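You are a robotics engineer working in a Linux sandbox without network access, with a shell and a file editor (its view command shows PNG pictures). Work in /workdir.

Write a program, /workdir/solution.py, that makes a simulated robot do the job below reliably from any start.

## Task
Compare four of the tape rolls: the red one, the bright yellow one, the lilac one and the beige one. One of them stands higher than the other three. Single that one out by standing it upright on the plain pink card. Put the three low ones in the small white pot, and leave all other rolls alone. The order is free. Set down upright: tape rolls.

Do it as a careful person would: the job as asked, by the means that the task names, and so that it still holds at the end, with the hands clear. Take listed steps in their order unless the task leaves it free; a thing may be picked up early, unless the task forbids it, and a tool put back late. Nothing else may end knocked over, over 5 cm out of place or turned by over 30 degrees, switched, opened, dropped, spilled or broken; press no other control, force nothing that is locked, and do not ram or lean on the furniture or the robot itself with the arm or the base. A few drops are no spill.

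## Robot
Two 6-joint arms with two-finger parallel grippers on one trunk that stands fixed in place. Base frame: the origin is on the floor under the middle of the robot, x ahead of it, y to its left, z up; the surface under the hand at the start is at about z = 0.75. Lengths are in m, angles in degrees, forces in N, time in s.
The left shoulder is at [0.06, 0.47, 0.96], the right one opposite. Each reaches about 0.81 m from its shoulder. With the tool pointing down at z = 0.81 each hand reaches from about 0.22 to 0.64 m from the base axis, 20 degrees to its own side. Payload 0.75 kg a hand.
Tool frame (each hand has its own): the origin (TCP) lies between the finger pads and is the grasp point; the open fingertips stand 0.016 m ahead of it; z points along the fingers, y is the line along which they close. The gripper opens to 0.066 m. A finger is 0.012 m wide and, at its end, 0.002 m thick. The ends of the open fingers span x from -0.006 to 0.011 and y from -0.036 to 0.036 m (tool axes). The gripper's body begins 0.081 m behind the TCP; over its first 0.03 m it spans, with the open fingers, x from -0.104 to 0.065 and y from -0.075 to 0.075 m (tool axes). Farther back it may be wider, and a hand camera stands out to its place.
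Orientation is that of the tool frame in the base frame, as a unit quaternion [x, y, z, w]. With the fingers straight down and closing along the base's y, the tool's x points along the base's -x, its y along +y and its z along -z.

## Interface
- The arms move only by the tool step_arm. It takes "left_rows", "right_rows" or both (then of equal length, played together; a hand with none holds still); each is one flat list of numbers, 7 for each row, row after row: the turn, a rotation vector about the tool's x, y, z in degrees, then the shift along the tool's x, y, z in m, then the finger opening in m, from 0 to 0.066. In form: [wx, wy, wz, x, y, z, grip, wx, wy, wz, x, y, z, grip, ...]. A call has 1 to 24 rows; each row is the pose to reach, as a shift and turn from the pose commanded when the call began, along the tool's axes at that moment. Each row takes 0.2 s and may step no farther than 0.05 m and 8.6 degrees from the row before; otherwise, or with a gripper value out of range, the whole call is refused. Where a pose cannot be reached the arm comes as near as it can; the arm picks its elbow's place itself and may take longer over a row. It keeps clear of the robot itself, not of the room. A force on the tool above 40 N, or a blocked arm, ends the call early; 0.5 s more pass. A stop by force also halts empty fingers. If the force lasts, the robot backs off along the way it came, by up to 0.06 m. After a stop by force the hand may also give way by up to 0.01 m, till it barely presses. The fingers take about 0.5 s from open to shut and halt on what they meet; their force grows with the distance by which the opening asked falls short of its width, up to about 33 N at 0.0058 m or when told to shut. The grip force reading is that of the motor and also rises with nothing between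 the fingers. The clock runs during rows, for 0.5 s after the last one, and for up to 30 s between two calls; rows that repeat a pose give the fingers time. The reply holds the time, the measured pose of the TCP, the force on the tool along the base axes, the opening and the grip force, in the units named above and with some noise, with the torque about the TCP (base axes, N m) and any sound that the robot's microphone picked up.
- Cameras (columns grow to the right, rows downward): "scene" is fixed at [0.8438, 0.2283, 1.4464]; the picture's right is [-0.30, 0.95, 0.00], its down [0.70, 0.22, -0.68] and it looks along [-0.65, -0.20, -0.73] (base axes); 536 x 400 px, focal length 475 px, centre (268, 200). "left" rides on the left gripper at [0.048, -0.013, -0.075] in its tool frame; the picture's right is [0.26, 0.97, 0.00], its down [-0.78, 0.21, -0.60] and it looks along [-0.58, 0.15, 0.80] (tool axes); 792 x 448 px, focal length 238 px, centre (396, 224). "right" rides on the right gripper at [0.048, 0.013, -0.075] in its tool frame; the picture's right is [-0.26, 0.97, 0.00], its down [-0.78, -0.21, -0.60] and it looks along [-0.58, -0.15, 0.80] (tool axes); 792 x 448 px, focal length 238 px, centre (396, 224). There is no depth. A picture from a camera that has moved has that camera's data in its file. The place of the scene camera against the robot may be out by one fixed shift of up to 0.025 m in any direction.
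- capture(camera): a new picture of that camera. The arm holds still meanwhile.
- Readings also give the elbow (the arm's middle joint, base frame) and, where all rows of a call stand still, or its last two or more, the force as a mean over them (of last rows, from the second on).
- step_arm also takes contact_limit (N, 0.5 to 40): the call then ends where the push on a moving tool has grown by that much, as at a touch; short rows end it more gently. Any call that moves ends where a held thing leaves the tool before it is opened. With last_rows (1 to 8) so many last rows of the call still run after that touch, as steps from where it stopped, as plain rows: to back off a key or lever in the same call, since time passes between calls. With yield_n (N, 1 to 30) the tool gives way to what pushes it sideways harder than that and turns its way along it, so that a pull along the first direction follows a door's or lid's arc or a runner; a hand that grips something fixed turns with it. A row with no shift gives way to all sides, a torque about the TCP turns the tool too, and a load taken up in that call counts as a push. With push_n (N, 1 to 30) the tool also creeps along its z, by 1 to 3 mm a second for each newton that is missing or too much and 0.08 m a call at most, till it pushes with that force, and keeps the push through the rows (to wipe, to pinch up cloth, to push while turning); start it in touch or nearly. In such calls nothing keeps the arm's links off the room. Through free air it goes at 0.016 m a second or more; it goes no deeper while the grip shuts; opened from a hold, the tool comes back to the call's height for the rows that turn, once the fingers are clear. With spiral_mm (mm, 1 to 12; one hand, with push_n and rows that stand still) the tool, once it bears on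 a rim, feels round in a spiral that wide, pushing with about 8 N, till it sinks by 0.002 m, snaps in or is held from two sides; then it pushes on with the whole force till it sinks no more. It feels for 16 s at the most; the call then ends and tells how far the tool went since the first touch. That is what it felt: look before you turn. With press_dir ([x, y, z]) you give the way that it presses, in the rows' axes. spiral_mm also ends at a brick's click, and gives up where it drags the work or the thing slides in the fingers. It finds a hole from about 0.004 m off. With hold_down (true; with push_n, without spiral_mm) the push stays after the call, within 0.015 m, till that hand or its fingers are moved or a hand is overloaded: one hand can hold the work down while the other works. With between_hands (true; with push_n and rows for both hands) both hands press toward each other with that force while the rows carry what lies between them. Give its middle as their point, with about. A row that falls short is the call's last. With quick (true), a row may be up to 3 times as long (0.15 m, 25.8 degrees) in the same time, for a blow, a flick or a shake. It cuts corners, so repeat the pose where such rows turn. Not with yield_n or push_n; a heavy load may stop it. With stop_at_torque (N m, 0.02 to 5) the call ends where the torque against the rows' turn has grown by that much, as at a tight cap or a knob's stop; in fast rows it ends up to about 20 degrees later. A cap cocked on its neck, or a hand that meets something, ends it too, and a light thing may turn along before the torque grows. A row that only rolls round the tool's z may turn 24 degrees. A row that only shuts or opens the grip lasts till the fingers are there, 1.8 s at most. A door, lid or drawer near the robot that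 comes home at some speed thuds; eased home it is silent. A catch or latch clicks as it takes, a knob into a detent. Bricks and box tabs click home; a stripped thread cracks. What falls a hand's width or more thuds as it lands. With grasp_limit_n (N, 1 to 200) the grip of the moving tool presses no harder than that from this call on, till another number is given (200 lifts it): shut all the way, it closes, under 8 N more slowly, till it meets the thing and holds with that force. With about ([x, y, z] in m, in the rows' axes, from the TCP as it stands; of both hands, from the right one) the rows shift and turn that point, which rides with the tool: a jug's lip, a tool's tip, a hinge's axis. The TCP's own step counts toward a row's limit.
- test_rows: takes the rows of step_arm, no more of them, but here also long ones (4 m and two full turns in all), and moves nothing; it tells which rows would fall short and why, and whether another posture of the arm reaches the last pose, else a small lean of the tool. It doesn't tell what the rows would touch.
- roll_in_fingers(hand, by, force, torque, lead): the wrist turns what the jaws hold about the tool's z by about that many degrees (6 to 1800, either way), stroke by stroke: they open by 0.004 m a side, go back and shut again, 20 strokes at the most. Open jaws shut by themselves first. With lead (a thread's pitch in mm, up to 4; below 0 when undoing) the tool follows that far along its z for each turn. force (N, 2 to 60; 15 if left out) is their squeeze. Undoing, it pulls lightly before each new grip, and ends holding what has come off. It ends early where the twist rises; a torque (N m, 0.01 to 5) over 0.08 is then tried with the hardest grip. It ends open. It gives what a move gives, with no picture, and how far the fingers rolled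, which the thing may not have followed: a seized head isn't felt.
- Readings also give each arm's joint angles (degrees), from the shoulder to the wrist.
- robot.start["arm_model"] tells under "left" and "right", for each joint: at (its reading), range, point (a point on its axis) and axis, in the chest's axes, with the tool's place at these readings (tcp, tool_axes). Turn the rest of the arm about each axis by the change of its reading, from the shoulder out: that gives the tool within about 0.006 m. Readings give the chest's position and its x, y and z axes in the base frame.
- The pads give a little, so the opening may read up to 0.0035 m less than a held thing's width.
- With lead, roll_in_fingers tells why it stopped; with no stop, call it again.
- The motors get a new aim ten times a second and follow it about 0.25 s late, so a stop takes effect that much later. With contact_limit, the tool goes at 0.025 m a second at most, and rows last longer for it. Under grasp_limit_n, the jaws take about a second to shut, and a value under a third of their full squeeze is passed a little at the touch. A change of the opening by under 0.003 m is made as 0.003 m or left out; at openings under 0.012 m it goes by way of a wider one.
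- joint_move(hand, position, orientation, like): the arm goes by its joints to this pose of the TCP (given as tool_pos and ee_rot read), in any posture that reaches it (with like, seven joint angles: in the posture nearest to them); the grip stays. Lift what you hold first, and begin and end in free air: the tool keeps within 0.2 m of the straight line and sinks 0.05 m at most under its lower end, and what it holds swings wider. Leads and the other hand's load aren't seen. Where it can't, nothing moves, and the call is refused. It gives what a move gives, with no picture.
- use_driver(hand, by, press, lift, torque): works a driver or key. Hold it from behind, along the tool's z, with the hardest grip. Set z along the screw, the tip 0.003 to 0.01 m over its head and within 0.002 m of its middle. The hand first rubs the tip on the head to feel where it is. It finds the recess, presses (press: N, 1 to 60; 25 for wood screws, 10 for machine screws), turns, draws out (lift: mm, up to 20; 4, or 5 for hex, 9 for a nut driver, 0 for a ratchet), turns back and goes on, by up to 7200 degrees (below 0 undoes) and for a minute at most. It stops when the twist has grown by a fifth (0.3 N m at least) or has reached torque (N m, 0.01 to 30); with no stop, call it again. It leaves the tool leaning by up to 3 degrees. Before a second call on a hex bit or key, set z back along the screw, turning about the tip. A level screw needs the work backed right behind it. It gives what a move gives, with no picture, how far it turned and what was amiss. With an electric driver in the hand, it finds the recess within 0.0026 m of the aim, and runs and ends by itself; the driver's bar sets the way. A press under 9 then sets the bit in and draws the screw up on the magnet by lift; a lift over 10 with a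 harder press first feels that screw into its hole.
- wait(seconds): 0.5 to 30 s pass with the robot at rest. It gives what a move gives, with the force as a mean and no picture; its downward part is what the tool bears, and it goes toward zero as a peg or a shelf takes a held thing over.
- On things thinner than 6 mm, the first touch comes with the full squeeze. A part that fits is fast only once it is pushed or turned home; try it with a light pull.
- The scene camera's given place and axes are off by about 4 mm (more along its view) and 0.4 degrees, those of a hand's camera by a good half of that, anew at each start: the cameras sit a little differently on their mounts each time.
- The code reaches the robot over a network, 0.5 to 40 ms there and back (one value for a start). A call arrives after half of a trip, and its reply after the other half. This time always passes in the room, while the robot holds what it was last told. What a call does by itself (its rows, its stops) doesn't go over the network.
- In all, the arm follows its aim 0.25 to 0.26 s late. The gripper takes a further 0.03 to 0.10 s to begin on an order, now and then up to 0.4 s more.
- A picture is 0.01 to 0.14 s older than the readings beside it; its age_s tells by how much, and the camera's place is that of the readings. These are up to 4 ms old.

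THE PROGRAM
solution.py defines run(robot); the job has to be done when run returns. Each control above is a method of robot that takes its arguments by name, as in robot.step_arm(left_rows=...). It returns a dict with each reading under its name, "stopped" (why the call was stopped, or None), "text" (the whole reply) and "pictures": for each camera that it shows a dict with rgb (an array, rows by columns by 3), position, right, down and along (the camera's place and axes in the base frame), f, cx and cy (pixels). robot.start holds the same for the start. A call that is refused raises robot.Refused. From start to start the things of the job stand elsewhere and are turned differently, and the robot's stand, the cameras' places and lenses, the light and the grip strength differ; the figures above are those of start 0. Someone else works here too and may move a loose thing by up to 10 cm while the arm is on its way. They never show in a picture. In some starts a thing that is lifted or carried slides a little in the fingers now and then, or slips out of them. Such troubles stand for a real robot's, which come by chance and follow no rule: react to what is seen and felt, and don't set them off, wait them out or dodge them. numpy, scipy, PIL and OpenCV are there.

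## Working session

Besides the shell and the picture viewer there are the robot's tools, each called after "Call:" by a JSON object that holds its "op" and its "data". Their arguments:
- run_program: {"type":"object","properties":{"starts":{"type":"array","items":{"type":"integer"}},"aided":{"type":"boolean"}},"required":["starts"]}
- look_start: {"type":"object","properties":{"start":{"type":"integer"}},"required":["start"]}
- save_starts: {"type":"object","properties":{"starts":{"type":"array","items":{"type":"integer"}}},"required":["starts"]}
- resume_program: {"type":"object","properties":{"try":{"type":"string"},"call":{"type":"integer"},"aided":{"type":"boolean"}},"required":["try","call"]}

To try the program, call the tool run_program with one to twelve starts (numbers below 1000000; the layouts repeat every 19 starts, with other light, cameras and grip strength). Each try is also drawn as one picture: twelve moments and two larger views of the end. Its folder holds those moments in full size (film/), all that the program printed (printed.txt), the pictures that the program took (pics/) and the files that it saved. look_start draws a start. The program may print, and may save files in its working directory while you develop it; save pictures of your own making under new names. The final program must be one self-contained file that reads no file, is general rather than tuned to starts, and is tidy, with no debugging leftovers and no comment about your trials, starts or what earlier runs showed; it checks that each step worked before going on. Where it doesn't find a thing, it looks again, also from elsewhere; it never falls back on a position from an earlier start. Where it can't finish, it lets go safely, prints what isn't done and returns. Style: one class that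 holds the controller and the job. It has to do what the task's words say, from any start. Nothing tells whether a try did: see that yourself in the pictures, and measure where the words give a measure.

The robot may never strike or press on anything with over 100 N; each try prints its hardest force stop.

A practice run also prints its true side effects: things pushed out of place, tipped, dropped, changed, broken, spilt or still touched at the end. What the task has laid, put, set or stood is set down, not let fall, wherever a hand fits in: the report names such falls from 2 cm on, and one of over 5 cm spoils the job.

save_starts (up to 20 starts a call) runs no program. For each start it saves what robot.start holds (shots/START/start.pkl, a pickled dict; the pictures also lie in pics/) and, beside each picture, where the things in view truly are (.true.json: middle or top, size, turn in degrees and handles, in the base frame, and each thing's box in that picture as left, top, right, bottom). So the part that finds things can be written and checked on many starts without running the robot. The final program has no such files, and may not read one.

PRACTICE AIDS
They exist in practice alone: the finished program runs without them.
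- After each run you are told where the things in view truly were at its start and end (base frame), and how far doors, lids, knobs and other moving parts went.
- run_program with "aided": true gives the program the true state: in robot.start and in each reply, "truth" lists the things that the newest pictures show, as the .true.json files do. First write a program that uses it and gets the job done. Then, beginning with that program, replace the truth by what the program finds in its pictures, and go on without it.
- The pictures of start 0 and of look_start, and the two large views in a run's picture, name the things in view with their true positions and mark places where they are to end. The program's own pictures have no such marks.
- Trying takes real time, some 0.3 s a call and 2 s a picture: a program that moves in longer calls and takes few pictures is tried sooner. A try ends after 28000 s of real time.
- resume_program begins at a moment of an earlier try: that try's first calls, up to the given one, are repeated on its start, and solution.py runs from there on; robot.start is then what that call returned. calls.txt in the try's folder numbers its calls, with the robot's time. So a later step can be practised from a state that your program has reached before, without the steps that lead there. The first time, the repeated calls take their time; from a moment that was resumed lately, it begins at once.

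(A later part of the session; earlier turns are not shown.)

```bash
cd /workdir && sed -n 420,560p src/b_job.py; cat src/z_hooks.py; cat dev/rep.sh; cat dev/replay.py; cat dev/show2.py
```

```text
        place = np.r_[place[:2], held.table]
        for gap in (0.01, -0.002):
            self.move(hand, [(place + gap * UP - rot @ self.foot(hand), rot)], pace=0.008 + gap, learn=gap > 0)
        self.things[held.name] = SimpleNamespace(name=held.name, top=place + held.height * UP, axis=UP, height=held.height)
        self.let_go(hand)

    def pot_entry(self, hand, rot):
        """How deep the held roll's foot can go into the pot before the fingers come near the rim, and where it then is."""
        points = (fingers(self.width(hand), np.arange(0, 0.07, 0.001)) - self.foot(hand)) @ rot.T
        outward = -unit(rot[:, 0] * [1, 1, 0])
        deepest = POT_DEPTH - sum(self.heights[name] for name in self.potted)
        for depth in np.arange(deepest, 0.015, -0.001):
            for shift in (0, 0.001, 0.002, 0.003):
                inside = points[points[:, 2] < depth] + shift * outward
                if np.all(np.hypot(*inside[:, :2].T) < HOLE["pot"] - 0.002):
                    return depth, shift * outward
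        return 0.015, np.zeros(3)

    def put_in_pot(self, hand):
        """Lowers the held roll into the pot, onto the stack or as far as the fingers fit, and lets go."""
        held = self.arms[hand].held
        rot = self.close_in(hand, "pot", held.name, held.lean, (0.024, 0.008), lambda: self.foot(hand))
        depth, shift = self.pot_entry(hand, rot)
        rim = self.things["pot"].top + shift
        for down in np.linspace(0, depth, 5)[1:]:
            if self.move(hand, [(rim - down * UP - rot @ self.foot(hand), rot)], pace=0.008, learn=down < 0.6 * depth)[2] > 0.005:
                if down < 0.025:
                    raise RuntimeError(f"the {held.name} roll does not go into the pot")
                break
        self.let_go(hand)
        if not self.lies_in_pot(held.name):
            raise RuntimeError(f"the {held.name} roll is not to be seen in the pot")

    def lies_in_pot(self, name):
        """Looks whether this roll is the top of the stack in the pot, and notes it."""
        view, pot = self.search("pot"), self.things["pot"]
        top = pot.top - (POT_DEPTH - sum(self.heights[n] for n in self.potted + [name])) * UP
        shares = []
        for dx, dy in product(np.linspace(-0.008, 0.008, 5), repeat=2):
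            ring = top + [dx, dy, 0] + 0.019 * circle(32)
            at_rim = ring + (view.eye - ring) * (pot.top[2] - top[2]) / (view.eye[2] - top[2])
            shares.append(share_of_colour(view, ring[apart(at_rim, pot.top) < HOLE["pot"] - 0.002], name))
        self.share = max(shares)
        if max(shares) > 0.6:
            self.potted.append(name)
        return name in self.potted

    def stands_on_card(self, name):
        """Looks whether the roll stands upright with its whole foot on the card."""
        view, roll = self.search(name), self.things[name]
        if apart(roll.top, self.things["card"].top) > 0.13:
            return False
        hide(view, outline(roll))
        card = self.track(view, "card")
        return bool(card) and np.all(np.abs((roll.top - card.top) @ turn([0, 0, card.yaw]))[:2] < CARD / 2 - RADIUS[name] - 0.003)

    def deliver(self, name, goal):
        """One try at bringing a roll to its goal, by way of a free spot where one hand cannot do it alone."""
        for _ in range(3):
            hand = next((hand for hand, arm in self.arms.items() if arm.held), None)
            if hand:
                target = self.things[goal]
                if self.attitude_at(hand, target, name, self.arms[hand].held.lean) is None:
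                    target = self.free_spot(self.look_at_scene(), name)
            else:
                hand, lean, target = self.plan(name, goal)
                self.pick(hand, name, lean)
            if target is None:
                raise RuntimeError("there is no free spot on the table")
            if target.name == "pot":
                return self.put_in_pot(hand)
            self.set_down(hand, target)
            if target.name == "card":
                return None
        raise RuntimeError(f"the {name} roll has not reached the {goal}")

    def recover(self, name, goal):
        """After a failed step: draws back, and finds the roll and its goal anew."""
        for hand, arm in self.arms.items():
            if not arm.parked and (arm.held is None or self.width(hand) > SPREAD - 0.004):
                self.let_go(hand)
        self.search(goal)
        if not any(arm.held for arm in self.arms.values()) and not (goal == "pot" and self.lies_in_pot(name)):
            self.search(name)

    # ----- the job -----

    def compare(self):
        """Finds everything, measures the four rolls from close by and names the tall one."""
        for hand in self.arms:
            self.park(hand)
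        scene = self.look_at_scene()
        sighted = {name: self.find(scene, name, *AREA) for name in ROLLS + ("pot", "card")}
        self.things = {name: thing for name, thing in sighted.items() if thing}
        for name in sorted(sighted, key=lambda n: (sighted[n] is None, sighted[n].top[1] if sighted[n] else 0)):
            if name in ROLLS or sighted[name] is None:
                view, thing = self.search(name, back=0.045), self.things[name]
            if name in ROLLS:
                self.heights[name] = fit(view, name, thing.top, thing.height, rise=0.01).height
                thing.height = self.heights[name]
        self.scene_shift = np.median([self.things[n].top - sighted[n].top for n in ROLLS if sighted[n]] or [np.zeros(3)], 0) * [1, 1, 0]
        order = sorted(ROLLS, key=self.heights.get)
        print("Heights in mm:", ", ".join(f"{name} {1000 * self.heights[name]:.0f}" for name in order))
        if self.heights[order[-1]] - self.heights[order[-2]] < 0.005:
            raise RuntimeError("no roll stands clearly higher than the others")
        return order[-1]

    def bring(self, name, goal):
        """Brings a roll to its goal, with new tries after mishaps; says whether it is seen there."""
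        for attempt in range(6):
            try:
                if attempt:
                    self.recover(name, goal)
                if name not in self.potted:
                    self.deliver(name, goal)
                if name in self.potted or goal == "card" and self.stands_on_card(name):
                    return True
            except RuntimeError as trouble:
                print(f"Trouble with the {name} roll: {trouble}.")
        return False

    def work(self):
        tall = self.compare()
        pot = self.things["pot"].top
        for name in sorted((n for n in ROLLS if n != tall), key=lambda n: apart(self.things[n].top, self.arms[self.nearest_hand(pot)].shoulder)):
            if not self.bring(name, "pot"):
                print(f"Not done: the {name} roll is not in the pot.")
        if not self.bring(tall, "card"):
            print(f"Not done: the {tall} roll does not stand on the card.")
        for hand in self.arms:
            self.park(hand)


def run(robot):
    RollSorter(robot).work()


# ---- development hooks ----
import pickle, time, traceback
np.set_printoptions(linewidth=250, suppress=True, precision=4)
NAMES={'beige':'wide map tape roll','card':'pink journalling card','pot':'small white pot','red':'spare red tape roll','lilac':'spare lilac tape roll','yellow':'spare mustard tape roll'}
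LOG=[]; TRUTH={}
def dbg(*a):
    with open('dbg.txt','a') as f: print(*a,file=f)
class Proxy:
    def __init__(s,r): s.r=r; s.start=r.start; s.Refused=r.Refused; s.job=None; s.n=0; s.note(r.start)
    def note(s,rep):
        for t in rep.get('truth') or []:
            n={b:a for a,b in NAMES.items()}.get(t['name'])
            if n: TRUTH[n]=t
    def __getattr__(s,k):
        def call(**a):
            rep=getattr(s.r,k)(**a); s.n+=1; s.note(rep); j=s.job
            if k=='capture':
                c=a['camera']; LOG.append(dict(cam=c,n=s.n,pic=rep['pictures'][c],truth=dict(TRUTH),state={k:v for k,v in j.state.items() if k not in('pictures','truth','text','arm_model')},
                    job=pickle.dumps({k:v for k,v in j.__dict__.items() if k not in('robot','state')}),name=' '.join(f.name for f in traceback.extract_stack()[-5:-2])))
                dbg('  PIC',len(LOG)-1,c,'call',s.n)
            elif 'sound' in rep.get('text','') or 'heard' in rep.get('text',''): dbg('  SOUND',[l for l in rep['text'].split('\n') if 'sound' in l or 'heard' in l])
            return rep
        return call
def tr(n):
    t=TRUTH.get(n)
    return '' if not t or 'centre' not in t else 'T %s %s tilt %s z %s'%(n,t['centre'],t['tilt'],t['foot_top_z'])
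class Dev(RollSorter):
    cur=None
    def move(s,h,path,**k):
        try: return RollSorter.move(s,h,path,**k)
        finally:
            p,R=s.true_pose(h); a=s.arms[h]; st=s.state
            dbg(h,'t',st['t'],'goal',path[-1][0],'err',((p-path[-1][0])*1e3).round(1),np.degrees(rotvec(R@path[-1][1].T)).round(1),'F',st[h+'_contact_force'],'w',st[h+'_width'],
                'elb',st[h+'_joint angles'][3],np.degrees(a.sag[:3]).round(2),np.degrees(a.play[:3]).round(2),tr(s.cur),st['stopped'] or '')
    def set_grip(s,h,w):
        RollSorter.set_grip(s,h,w); dbg('GRIP',h,w,'->',s.width(h),'t',s.state['t'],tr(s.cur),tr('pot'))
    def find(s,v,n,m,hf):
        t0=time.time(); q=RollSorter.find(s,v,n,m,hf)
        T=TRUTH.get(n); d=''
        if q and T and 'centre' in T: d='dT %s'%((q.top-np.r_[T['centre'][:2],T['foot_top_z'][1]])*1e3).round(1)
        dbg('  find',n,'None' if not q else '%s h %.4f match %.2f seen %.2f col %.2f'%(q.top,q.height,q.match,q.seen,getattr(q,'colour',1)),d,
            'skew %s'%np.degrees(rotvec(s.skew(v.hand,s.joints(v.hand)))).round(1) if v.hand else '','cpu %.2f'%(time.time()-t0))
        return q
    def measure_held(s,v):
        RollSorter.measure_held(s,v); h=s.arms[v.hand].held; R=s.true_pose(v.hand)[1]
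        dbg('  held',(h.top*1e3).round(1),'axis',np.degrees((R@h.axis)[:2]).round(1))
    def plan(s,n,g):
        r=RollSorter.plan(s,n,g); dbg('PLAN',n,r[0],'lean %.0f'%np.degrees(r[1]),r[2].name,r[2].top); return r
    def pot_entry(s,h,R):
        r=RollSorter.pot_entry(s,h,R); dbg('ENTRY',r); return r
    def lies_in_pot(s,n):
        r=RollSorter.lies_in_pot(s,n); dbg('INPOT',n,r,'%.2f'%s.share,tr(n),tr('pot')); return r
    def bring(s,n,g):
        s.cur=n; dbg('=== BRING',n,g); return RollSorter.bring(s,n,g)
_print=print
def print(*a,**k):
    _print(*a,**k)
    if not k: dbg('PRINT',*a)
def run(robot):
    p=Proxy(robot); j=p.job=Dev(p)
    try: j.work()
    finally:
        for e in LOG: e['pic']=dict(e['pic'],rgb=cv2.imencode('.png',e['pic']['rgb'])[1])
        pickle.dump((dict(robot.start,pictures=None),LOG),open('log2.pkl','wb'))
#!/bin/bash
# summary of runs with prefix $1
cd /workdir
for d in runs/$1_start*; do echo "## $d"; grep -h "PRINT\|PLAN\|INPOT\|SOUND" $d/dbg.txt | sed 's/  */ /g' | cut -c1-${2:-110}; done
from common import *
import clean as C, types
def load(run):
    S,L=pickle.load(open(glob.glob(f'runs/{run}/log2.pkl')[0],'rb'))
    for e in L: e['pic']['rgb']=cv2.imdecode(e['pic']['rgb'],1)
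    return S,L
def job_at(S,e):
    rb=types.SimpleNamespace(start=S,capture=lambda camera:{'pictures':{camera:e['pic']}})
    j=C.RollSorter.__new__(C.RollSorter); j.__dict__.update(pickle.loads(e['job'])); j.robot=rb; j.state=e['state']; return j
from common import *
S,L=pickle.load(open(glob.glob(f'runs/{sys.argv[1]}/log2.pkl')[0],'rb')); idx=eval(sys.argv[2]) if len(sys.argv)>2 else range(len(L)); cols=int(sys.argv[3]) if len(sys.argv)>3 else 5
full=len(sys.argv)>4
ims=[]
for i in idx:
    if i>=len(L): break
    e=L[i]; im=cv2.imdecode(e['pic']['rgb'],1)
    if full: im=cv2.resize(im,(792,448)) if e['cam']!='scene' else cv2.copyMakeBorder(cv2.resize(im,(600,448)),0,0,0,192,0)
    else: im=im[0:260,240:556].copy() if e['cam']!='scene' else cv2.resize(im,(316,260))
    cv2.putText(im,f"{i} {e.get('name','')[-30:]}",(3,14),0,.45,(0,255,255),1,cv2.LINE_AA); ims.append(im)
sheet(ims,cols)
```

```bash
cd /workdir && ls runs | tail -30; cut -c1-260 runs/012_start0/dbg.txt | head -120
```

```text
002_start0
003_start0
004_start0
005_start0
005_start5
006_start12
006_start18
006_start3
006_start6
008_start7
009_start7
010_start12
010_start7
011_start7
012_start0
012_start10
012_start13
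012_start18
012_start3
012_start5
012_start6
012_start9
  PIC 0 scene call 3
  find red [0.3891 0.2512 0.765 ] h 0.0150 match 0.62 seen 1.00 col 1.00 dT [ 3.1 16.2 -0. ]  cpu 0.41
  find yellow [ 0.3889 -0.0614  0.765 ] h 0.0150 match 0.63 seen 1.00 col 1.00 dT [ 2.9 20.6 -0. ]  cpu 0.36
  find lilac [ 0.2833 -0.1077  0.765 ] h 0.0150 match 0.68 seen 1.00 col 1.00 dT [ 4.3 21.3 -0. ]  cpu 0.13
  find beige [0.296  0.0574 0.794 ] h 0.0440 match 0.92 seen 1.00 col 1.00 dT [ 4.  18.4 -1. ]  cpu 0.21
  find pot [0.4712 0.0674 0.82  ] h 0.0700 match 0.67 seen 1.00 col 1.00 dT [ 1.2 17.4 -0. ]  cpu 0.15
  find card [0.488 0.218 0.75 ] h 0.0000 match 0.98 seen 1.00 col 1.00 dT [ 1. 17.  0.]  cpu 0.14
right t 7.4 goal [ 0.2566 -0.1511  0.8959] err [ 0.  -1.8 -1.2] [-0.4  0.   0.1] F [-5.4, -11.5, 0.4] w 0.0659 elb 112.4 [-0.03  0.82  0.38] [0.18 0.99 0.46]  
  PIC 1 right call 5
  find lilac [ 0.2772 -0.1319  0.7657] h 0.0150 match 0.87 seen 1.00 col 1.00 dT [-1.8 -2.9  0.7] skew [-0.3 -1.9  1.1] cpu 0.09
right t 9.7 goal [ 0.357  -0.1011  0.8959] err [ 0.1 -0.4 -2.5] [0.1 0.2 0.1] F [-11.1, -12.4, -0.5] w 0.0659 elb 86.2 [-0.09  0.9   0.48] [0.15 0.95 0.52]  
  PIC 2 right call 7
  find yellow [ 0.3865 -0.0842  0.764 ] h 0.0150 match 0.89 seen 1.00 col 1.00 dT [ 0.5 -2.2 -1. ] skew [-0.8 -2.4  1. ] cpu 0.08
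right t 11.9 goal [0.2761 0.0127 0.8959] err [-1.1  0.6 -2.2] [-0.4  0.  -0.2] F [-8.5, -20.2, -1.3] w 0.0659 elb 66.8 [-0.    1.06  0.38] [0.1  0.86 0.46]  
  PIC 3 right call 9
  find beige [0.2928 0.0347 0.8006] h 0.0440 match 0.93 seen 1.00 col 1.00 dT [ 0.8 -4.3  5.6] skew [-0.1 -3.   0.8] cpu 0.11
right t 13.7 goal [ 0.2742 -0.0444  0.9701] err [-1.9 -0.5 -7. ] [-1.   0.4 -0.4] F [9.0, 17.2, -0.3] w 0.0659 elb 76.2 [0.11 1.32 0.48] [0.16 1.   0.41]  
left t 17.4 goal [0.3467 0.2794 0.8959] err [-0.8  0.5 -2.5] [0.1 0.3 0. ] F [-9.6, 8.0, 1.2] w 0.0659 elb 119.2 [-0.02  0.94  0.38] [0.18 0.92 0.46]  
  PIC 4 left call 13
  find red [0.3896 0.2363 0.7616] h 0.0150 match 0.98 seen 1.00 col 1.00 dT [ 3.6  1.3 -3.4] skew [-1.2  0.7  1. ] cpu 0.06
PRINT Heights in mm: lilac 15, red 15, yellow 15, beige 44
=== BRING red pot
PLAN red left lean 4 pot [0.4712 0.0674 0.82  ]
left t 19.2 goal [0.3845 0.2399 0.8959] err [ 1.2  0.4 -0.6] [-0.1 -0.  -0.1] F [-11.7, 9.3, -0.8] w 0.0659 elb 106.7 [-0.1   1.    0.35] [0.22 0.89 0.45] T red [0.386, 0.235, 0.757] tilt 0 z [0.75, 0.765] 
  PIC 5 left call 15
  find red [0.3876 0.2352 0.7628] h 0.0153 match 0.95 seen 1.00 col 1.00 dT [ 1.6  0.2 -2.2] skew [-1.2  0.9  0.9] cpu 0.04
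left t 21.4 goal [0.3895 0.2338 0.8097] err [-0.7 -0.2 -0.3] [0.1 0.2 0.3] F [1.6, -1.7, 7.0] w 0.0 elb 109.9 [-0.1   1.04  0.31] [0.22 0.87 0.47] T red [0.386, 0.235, 0.757] tilt 0 z [0.75, 0.765] 
  PIC 6 left call 17
  find red [0.3868 0.2341 0.7631] h 0.0153 match 0.99 seen 0.78 col 1.00 dT [ 0.8 -0.9 -1.9] skew [-1.   0.8  1.2] cpu 0.07
left t 22.7 goal [0.3887 0.2327 0.79  ] err [-0.3 -0.  -0.1] [-0.1  0.1 -0. ] F [2.5, 0.1, 6.6] w 0.0 elb 110.5 [-0.1   1.04  0.32] [0.22 0.87 0.46] T red [0.386, 0.235, 0.757] tilt 0 z [0.75, 0.765] 
  PIC 7 left call 19
  find red [0.3864 0.2337 0.7637] h 0.0153 match 0.97 seen 0.63 col 1.00 dT [ 0.4 -1.3 -1.3] skew [-0.9  0.7  1.3] cpu 0.07
left t 24.1 goal [0.3883 0.2323 0.7706] err [-0.9  0.1 -0.1] [0.1 0.1 0.1] F [2.3, -0.1, 6.1] w 0.0 elb 110.8 [-0.1   1.04  0.32] [0.22 0.87 0.46] T red [0.386, 0.235, 0.757] tilt 0 z [0.75, 0.765] 
GRIP left 0.03 -> 0.0127 t 30.1 T red [0.385, 0.235, 0.758] tilt 0 z [0.75, 0.765] T pot [0.47, 0.05, 0.785] tilt 0 z [0.75, 0.82]
left t 31.2 goal [0.3871 0.2319 0.7905] err [ 0.3  0.2 -2.5] [0.5 0.4 0. ] F [-0.5, -0.2, -10.2] w 0.0129 elb 110.1 [-0.1   1.3   0.32] [0.22 1.01 0.46] T red [0.385, 0.235, 0.775] tilt 1 z [0.767, 0.783] 
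  PIC 8 left call 23
  held [2.9 0.4 6.2] axis [ 0.6 -0.6]
left t 34.2 goal [0.5098 0.1136 0.8959] err [-1.3 -1.6  0.4] [-0.  -0.  -0.2] F [-19.1, 15.9, -2.5] w 0.0129 elb 51.4 [-0.01  1.27  0.34] [0.17 1.02 0.48] T red [0.507, 0.114, 0.883] tilt 2 z [0.875, 0.892] 
  PIC 9 left call 25
  held [2.8 0.2 6.3] axis [-1.3  1.3]
  find pot [0.4722 0.0474 0.819 ] h 0.0700 match 0.71 seen 1.00 col 1.00 dT [ 2.2 -2.6 -1. ] skew [-1.3  1.1  0.2] cpu 0.13
PRINT Trouble with the red roll: the left hand no longer gets to the pot.
left t 35.6 goal [0.5099 0.0947 0.896 ] err [ 1.1 -1.1  0.1] [-0.2 -0.2  0. ] F [1.6, -1.5, 3.4] w 0.0129 elb 48.2 [-0.01  1.37  0.17] [0.17 0.97 0.38] T red [0.51, 0.096, 0.883] tilt 4 z [0.873, 0.893] 
  PIC 10 left call 27
  held [2.8 0.4 6.3] axis [-2.8  2.9]
  find pot [0.4723 0.0462 0.8186] h 0.0700 match 0.83 seen 1.00 col 1.00 dT [ 2.3 -3.8 -1.4] skew [-1.3  1.1  0.2] cpu 0.12
  PIC 11 scene call 28
PRINT Trouble with the red roll: there is no free spot on the table.
left t 37.0 goal [0.51   0.0935 0.896 ] err [ 1.2 -0.8 -0.4] [-0.2 -0.4 -0.1] F [-0.7, 0.9, 2.3] w 0.0131 elb 48.3 [-0.01  1.37  0.17] [0.17 0.97 0.38] T red [0.51, 0.095, 0.883] tilt 4 z [0.873, 0.893] 
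  PIC 12 left call 30
  held [3.1 0.6 6.2] axis [-2.9  3. ]
  find pot [0.4713 0.0475 0.8186] h 0.0700 match 0.84 seen 1.00 col 1.00 dT [ 1.3 -2.5 -1.4] skew [-1.3  1.1  0.2] cpu 0.13
  PIC 13 scene call 31
PRINT Trouble with the red roll: there is no free spot on the table.
left t 38.5 goal [0.509  0.0948 0.896 ] err [-2.8  1.4 -8.5] [ 0.8  0.8 -0.1] F [22.8, -19.9, -1.3] w 0.0131 elb 49.7 [-0.01  1.37  0.43] [0.17 0.97 0.24] T red [0.505, 0.099, 0.875] tilt 3 z [0.866, 0.884] 
  PIC 14 left call 33
  held [3.  0.2 5.9] axis [-1.7  2.1]
  find pot [0.4713 0.0478 0.8191] h 0.0700 match 0.78 seen 0.91 col 1.00 dT [ 1.3 -2.2 -0.9] skew [-1.3  1.1  0.2] cpu 0.12
  PIC 15 scene call 34
PRINT Trouble with the red roll: there is no free spot on the table.
left t 39.9 goal [0.509  0.0951 0.896 ] err [ 0.1 -0.4 -0.6] [ 0.3  0.2 -0.1] F [1.9, -1.4, -5.7] w 0.0131 elb 48.4 [-0.01  1.57  0.17] [0.17 1.08 0.09] T red [0.508, 0.097, 0.882] tilt 4 z [0.873, 0.892] 
  PIC 16 left call 36
  held [2.8 0.3 6.5] axis [-2.5  2.4]
  find pot [0.4714 0.0475 0.8186] h 0.0700 match 0.78 seen 0.98 col 1.00 dT [ 1.4 -2.5 -1.4] skew [-1.3  1.1  0.2] cpu 0.12
  PIC 17 scene call 37
PRINT Trouble with the red roll: there is no free spot on the table.
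left t 41.4 goal [0.5091 0.0948 0.896 ] err [ 0.3 -0.   0. ] [ 0.2  0.1 -0.1] F [3.6, -3.3, -4.7] w 0.0131 elb 48.3 [-0.01  1.57 -0.08] [0.17 1.08 0.24] T red [0.508, 0.097, 0.883] tilt 4 z [0.873, 0.892] 
  PIC 18 left call 39
  held [2.9 0.2 6.6] axis [-2.4  2.5]
  find pot [0.4712 0.0474 0.8186] h 0.0700 match 0.82 seen 1.00 col 1.00 dT [ 1.2 -2.6 -1.4] skew [-1.3  1.1  0.2] cpu 0.07
  PIC 19 scene call 40
PRINT Trouble with the red roll: there is no free spot on the table.
PRINT Not done: the red roll is not in the pot.
=== BRING lilac pot
  PIC 20 scene call 41
PRINT Trouble with the lilac roll: there is no free spot on the table.
left t 42.8 goal [0.5089 0.0947 0.896 ] err [ 0.4  1.1 -2.7] [ 0.3  0.2 -0.1] F [16.5, -14.6, 0.0] w 0.0131 elb 49.0 [-0.01  1.57 -0.11] [0.17 1.08 0.25] T lilac [0.279, -0.129, 0.757] tilt 0 z [0.75, 0.765] 
  PIC 21 left call 43
  held [2.9 0.3 6.7] axis [-2.3  2.5]
  find pot [0.4716 0.0475 0.8186] h 0.0700 match 0.82 seen 0.99 col 1.00 dT [ 1.6 -2.5 -1.4] skew [-1.3  1.1  0.2] cpu 0.11
  PIC 22 scene call 44
PRINT Trouble with the lilac roll: there is no free spot on the table.
left t 44.2 goal [0.5092 0.0949 0.896 ] err [-0.   0.5 -2.6] [ 0.3  0.1 -0.1] F [21.4, -16.2, 0.4] w 0.0133 elb 49.0 [-0.01  1.57 -0.11] [0.17 1.08 0.25] T lilac [0.279, -0.129, 0.757] tilt 0 z [0.75, 0.765] 
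  PIC 23 left call 46
  held [2.9 0.2 6.7] axis [-2.3  2.6]
  find pot [0.4714 0.0473 0.8187] h 0.0700 match 0.81 seen 0.99 col 1.00 dT [ 1.4 -2.7 -1.3] skew [-1.3  1.1  0.2] cpu 0.10
  PIC 24 scene call 47
PRINT Trouble with the lilac roll: there is no free spot on the table.
left t 45.6 goal [0.5091 0.0946 0.896 ] err [-0.1  0.7 -2.4] [ 0.2  0.1 -0.1] F [20.0, -16.3, 0.3] w 0.0133 elb 49.1 [-0.01  1.57 -0.11] [0.17 1.08 0.25] T lilac [0.279, -0.129, 0.757] tilt 0 z [0.75, 0.765] 
  PIC 25 left call 49
  held [2.9 0.2 6.8] axis [-2.4  2.5]
  find pot [0.4714 0.0474 0.8186] h 0.0700 match 0.80 seen 0.99 col 1.00 dT [ 1.4 -2.6 -1.4] skew [-1.3  1.1  0.2] cpu 0.07
  PIC 26 scene call 50
PRINT Trouble with the lilac roll: there is no free spot on the table.
left t 46.9 goal [0.5091 0.0947 0.896 ] err [ 0.5 -0.3 -2.1] [ 0.  -0.1 -0.2] F [18.1, -14.9, -0.9] w 0.0135 elb 49.1 [-0.01  1.57 -0.11] [0.17 1.08 0.25] T lilac [0.279, -0.129, 0.757] tilt 0 z [0.75, 0.765] 
  PIC 27 left call 52
  held [2.9 0.1 6.7] axis [-2.8  2.7]
  find pot [0.4712 0.0472 0.8188] h 0.0700 match 0.74 seen 1.00 col 1.00 dT [ 1.2 -2.8 -1.2] skew [-1.3  1.1  0.2] cpu 0.10
  PIC 28 scene call 53
PRINT Trouble with the lilac roll: there is no free spot on the table.
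left t 48.3 goal [0.5089 0.0945 0.896 ] err [-0.8  1.3 -3.5] [ 0.3  0.2 -0.2] F [3.2, -2.0, -6.9] w 0.0135 elb 49.5 [-0.01  1.57 -0.11] [0.17 1.08 0.25] T lilac [0.279, -0.129, 0.757] tilt 0 z [0.75, 0.765] 
  PIC 29 left call 55
  held [3.  0.2 6.8] axis [-2.3  2.4]
  find pot [0.4712 0.0479 0.8186] h 0.0700 match 0.77 seen 0.97 col 1.00 dT [ 1.2 -2.1 -1.4] skew [-1.3  1.1  0.2] cpu 0.12
  PIC 30 scene call 56
PRINT Trouble with the lilac roll: there is no free spot on the table.
PRINT Not done: the lilac roll is not in the pot.
=== BRING yellow pot
  PIC 31 scene call 57
PRINT Trouble with the yellow roll: there is no free spot on the table.
left t 49.9 goal [0.5088 0.0952 0.896 ] err [-1.2  0.4 -2.8] [ 0.3  0.3 -0.3] F [7.5, -5.8, -4.7] w 0.0135 elb 49.5 [-0.01  1.57 -0.11] [0.17 1.08 0.25] T yellow [0.386, -0.082, 0.757] tilt 0 z [0.75, 0.765] 
  PIC 32 left call 59
  held [2.9 0.4 6.5] axis [-2.4  2.4]
  find pot [0.4714 0.0474 0.8189] h 0.0700 match 0.77 seen 0.97 col 1.00 dT [ 1.4 -2.6 -1.1] skew [-1.3  1.1  0.2] cpu 0.13
  PIC 33 scene call 60
PRINT Trouble with the yellow roll: there is no free spot on the table.
left t 51.3 goal [0.5091 0.0947 0.896 ] err [-1.6  1.2 -1.8] [ 0.3  0.3 -0.2] F [-1.9, 1.6, -7.9] w 0.0135 elb 49.4 [-0.01  1.57  0.11] [0.17 1.08 0.37] T yellow [0.386, -0.082, 0.757] tilt 0 z [0.75, 0.765] 
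  PIC 34 left call 62
  held [2.8 0.3 6.9] axis [-2.3  2.4]
  find pot [0.4715 0.0474 0.8188] h 0.0700 match 0.75 seen 0.96 col 1.00 dT [ 1.5 -2.6 -1.2] skew [-1.3  1.1  0.2] cpu 0.12
```

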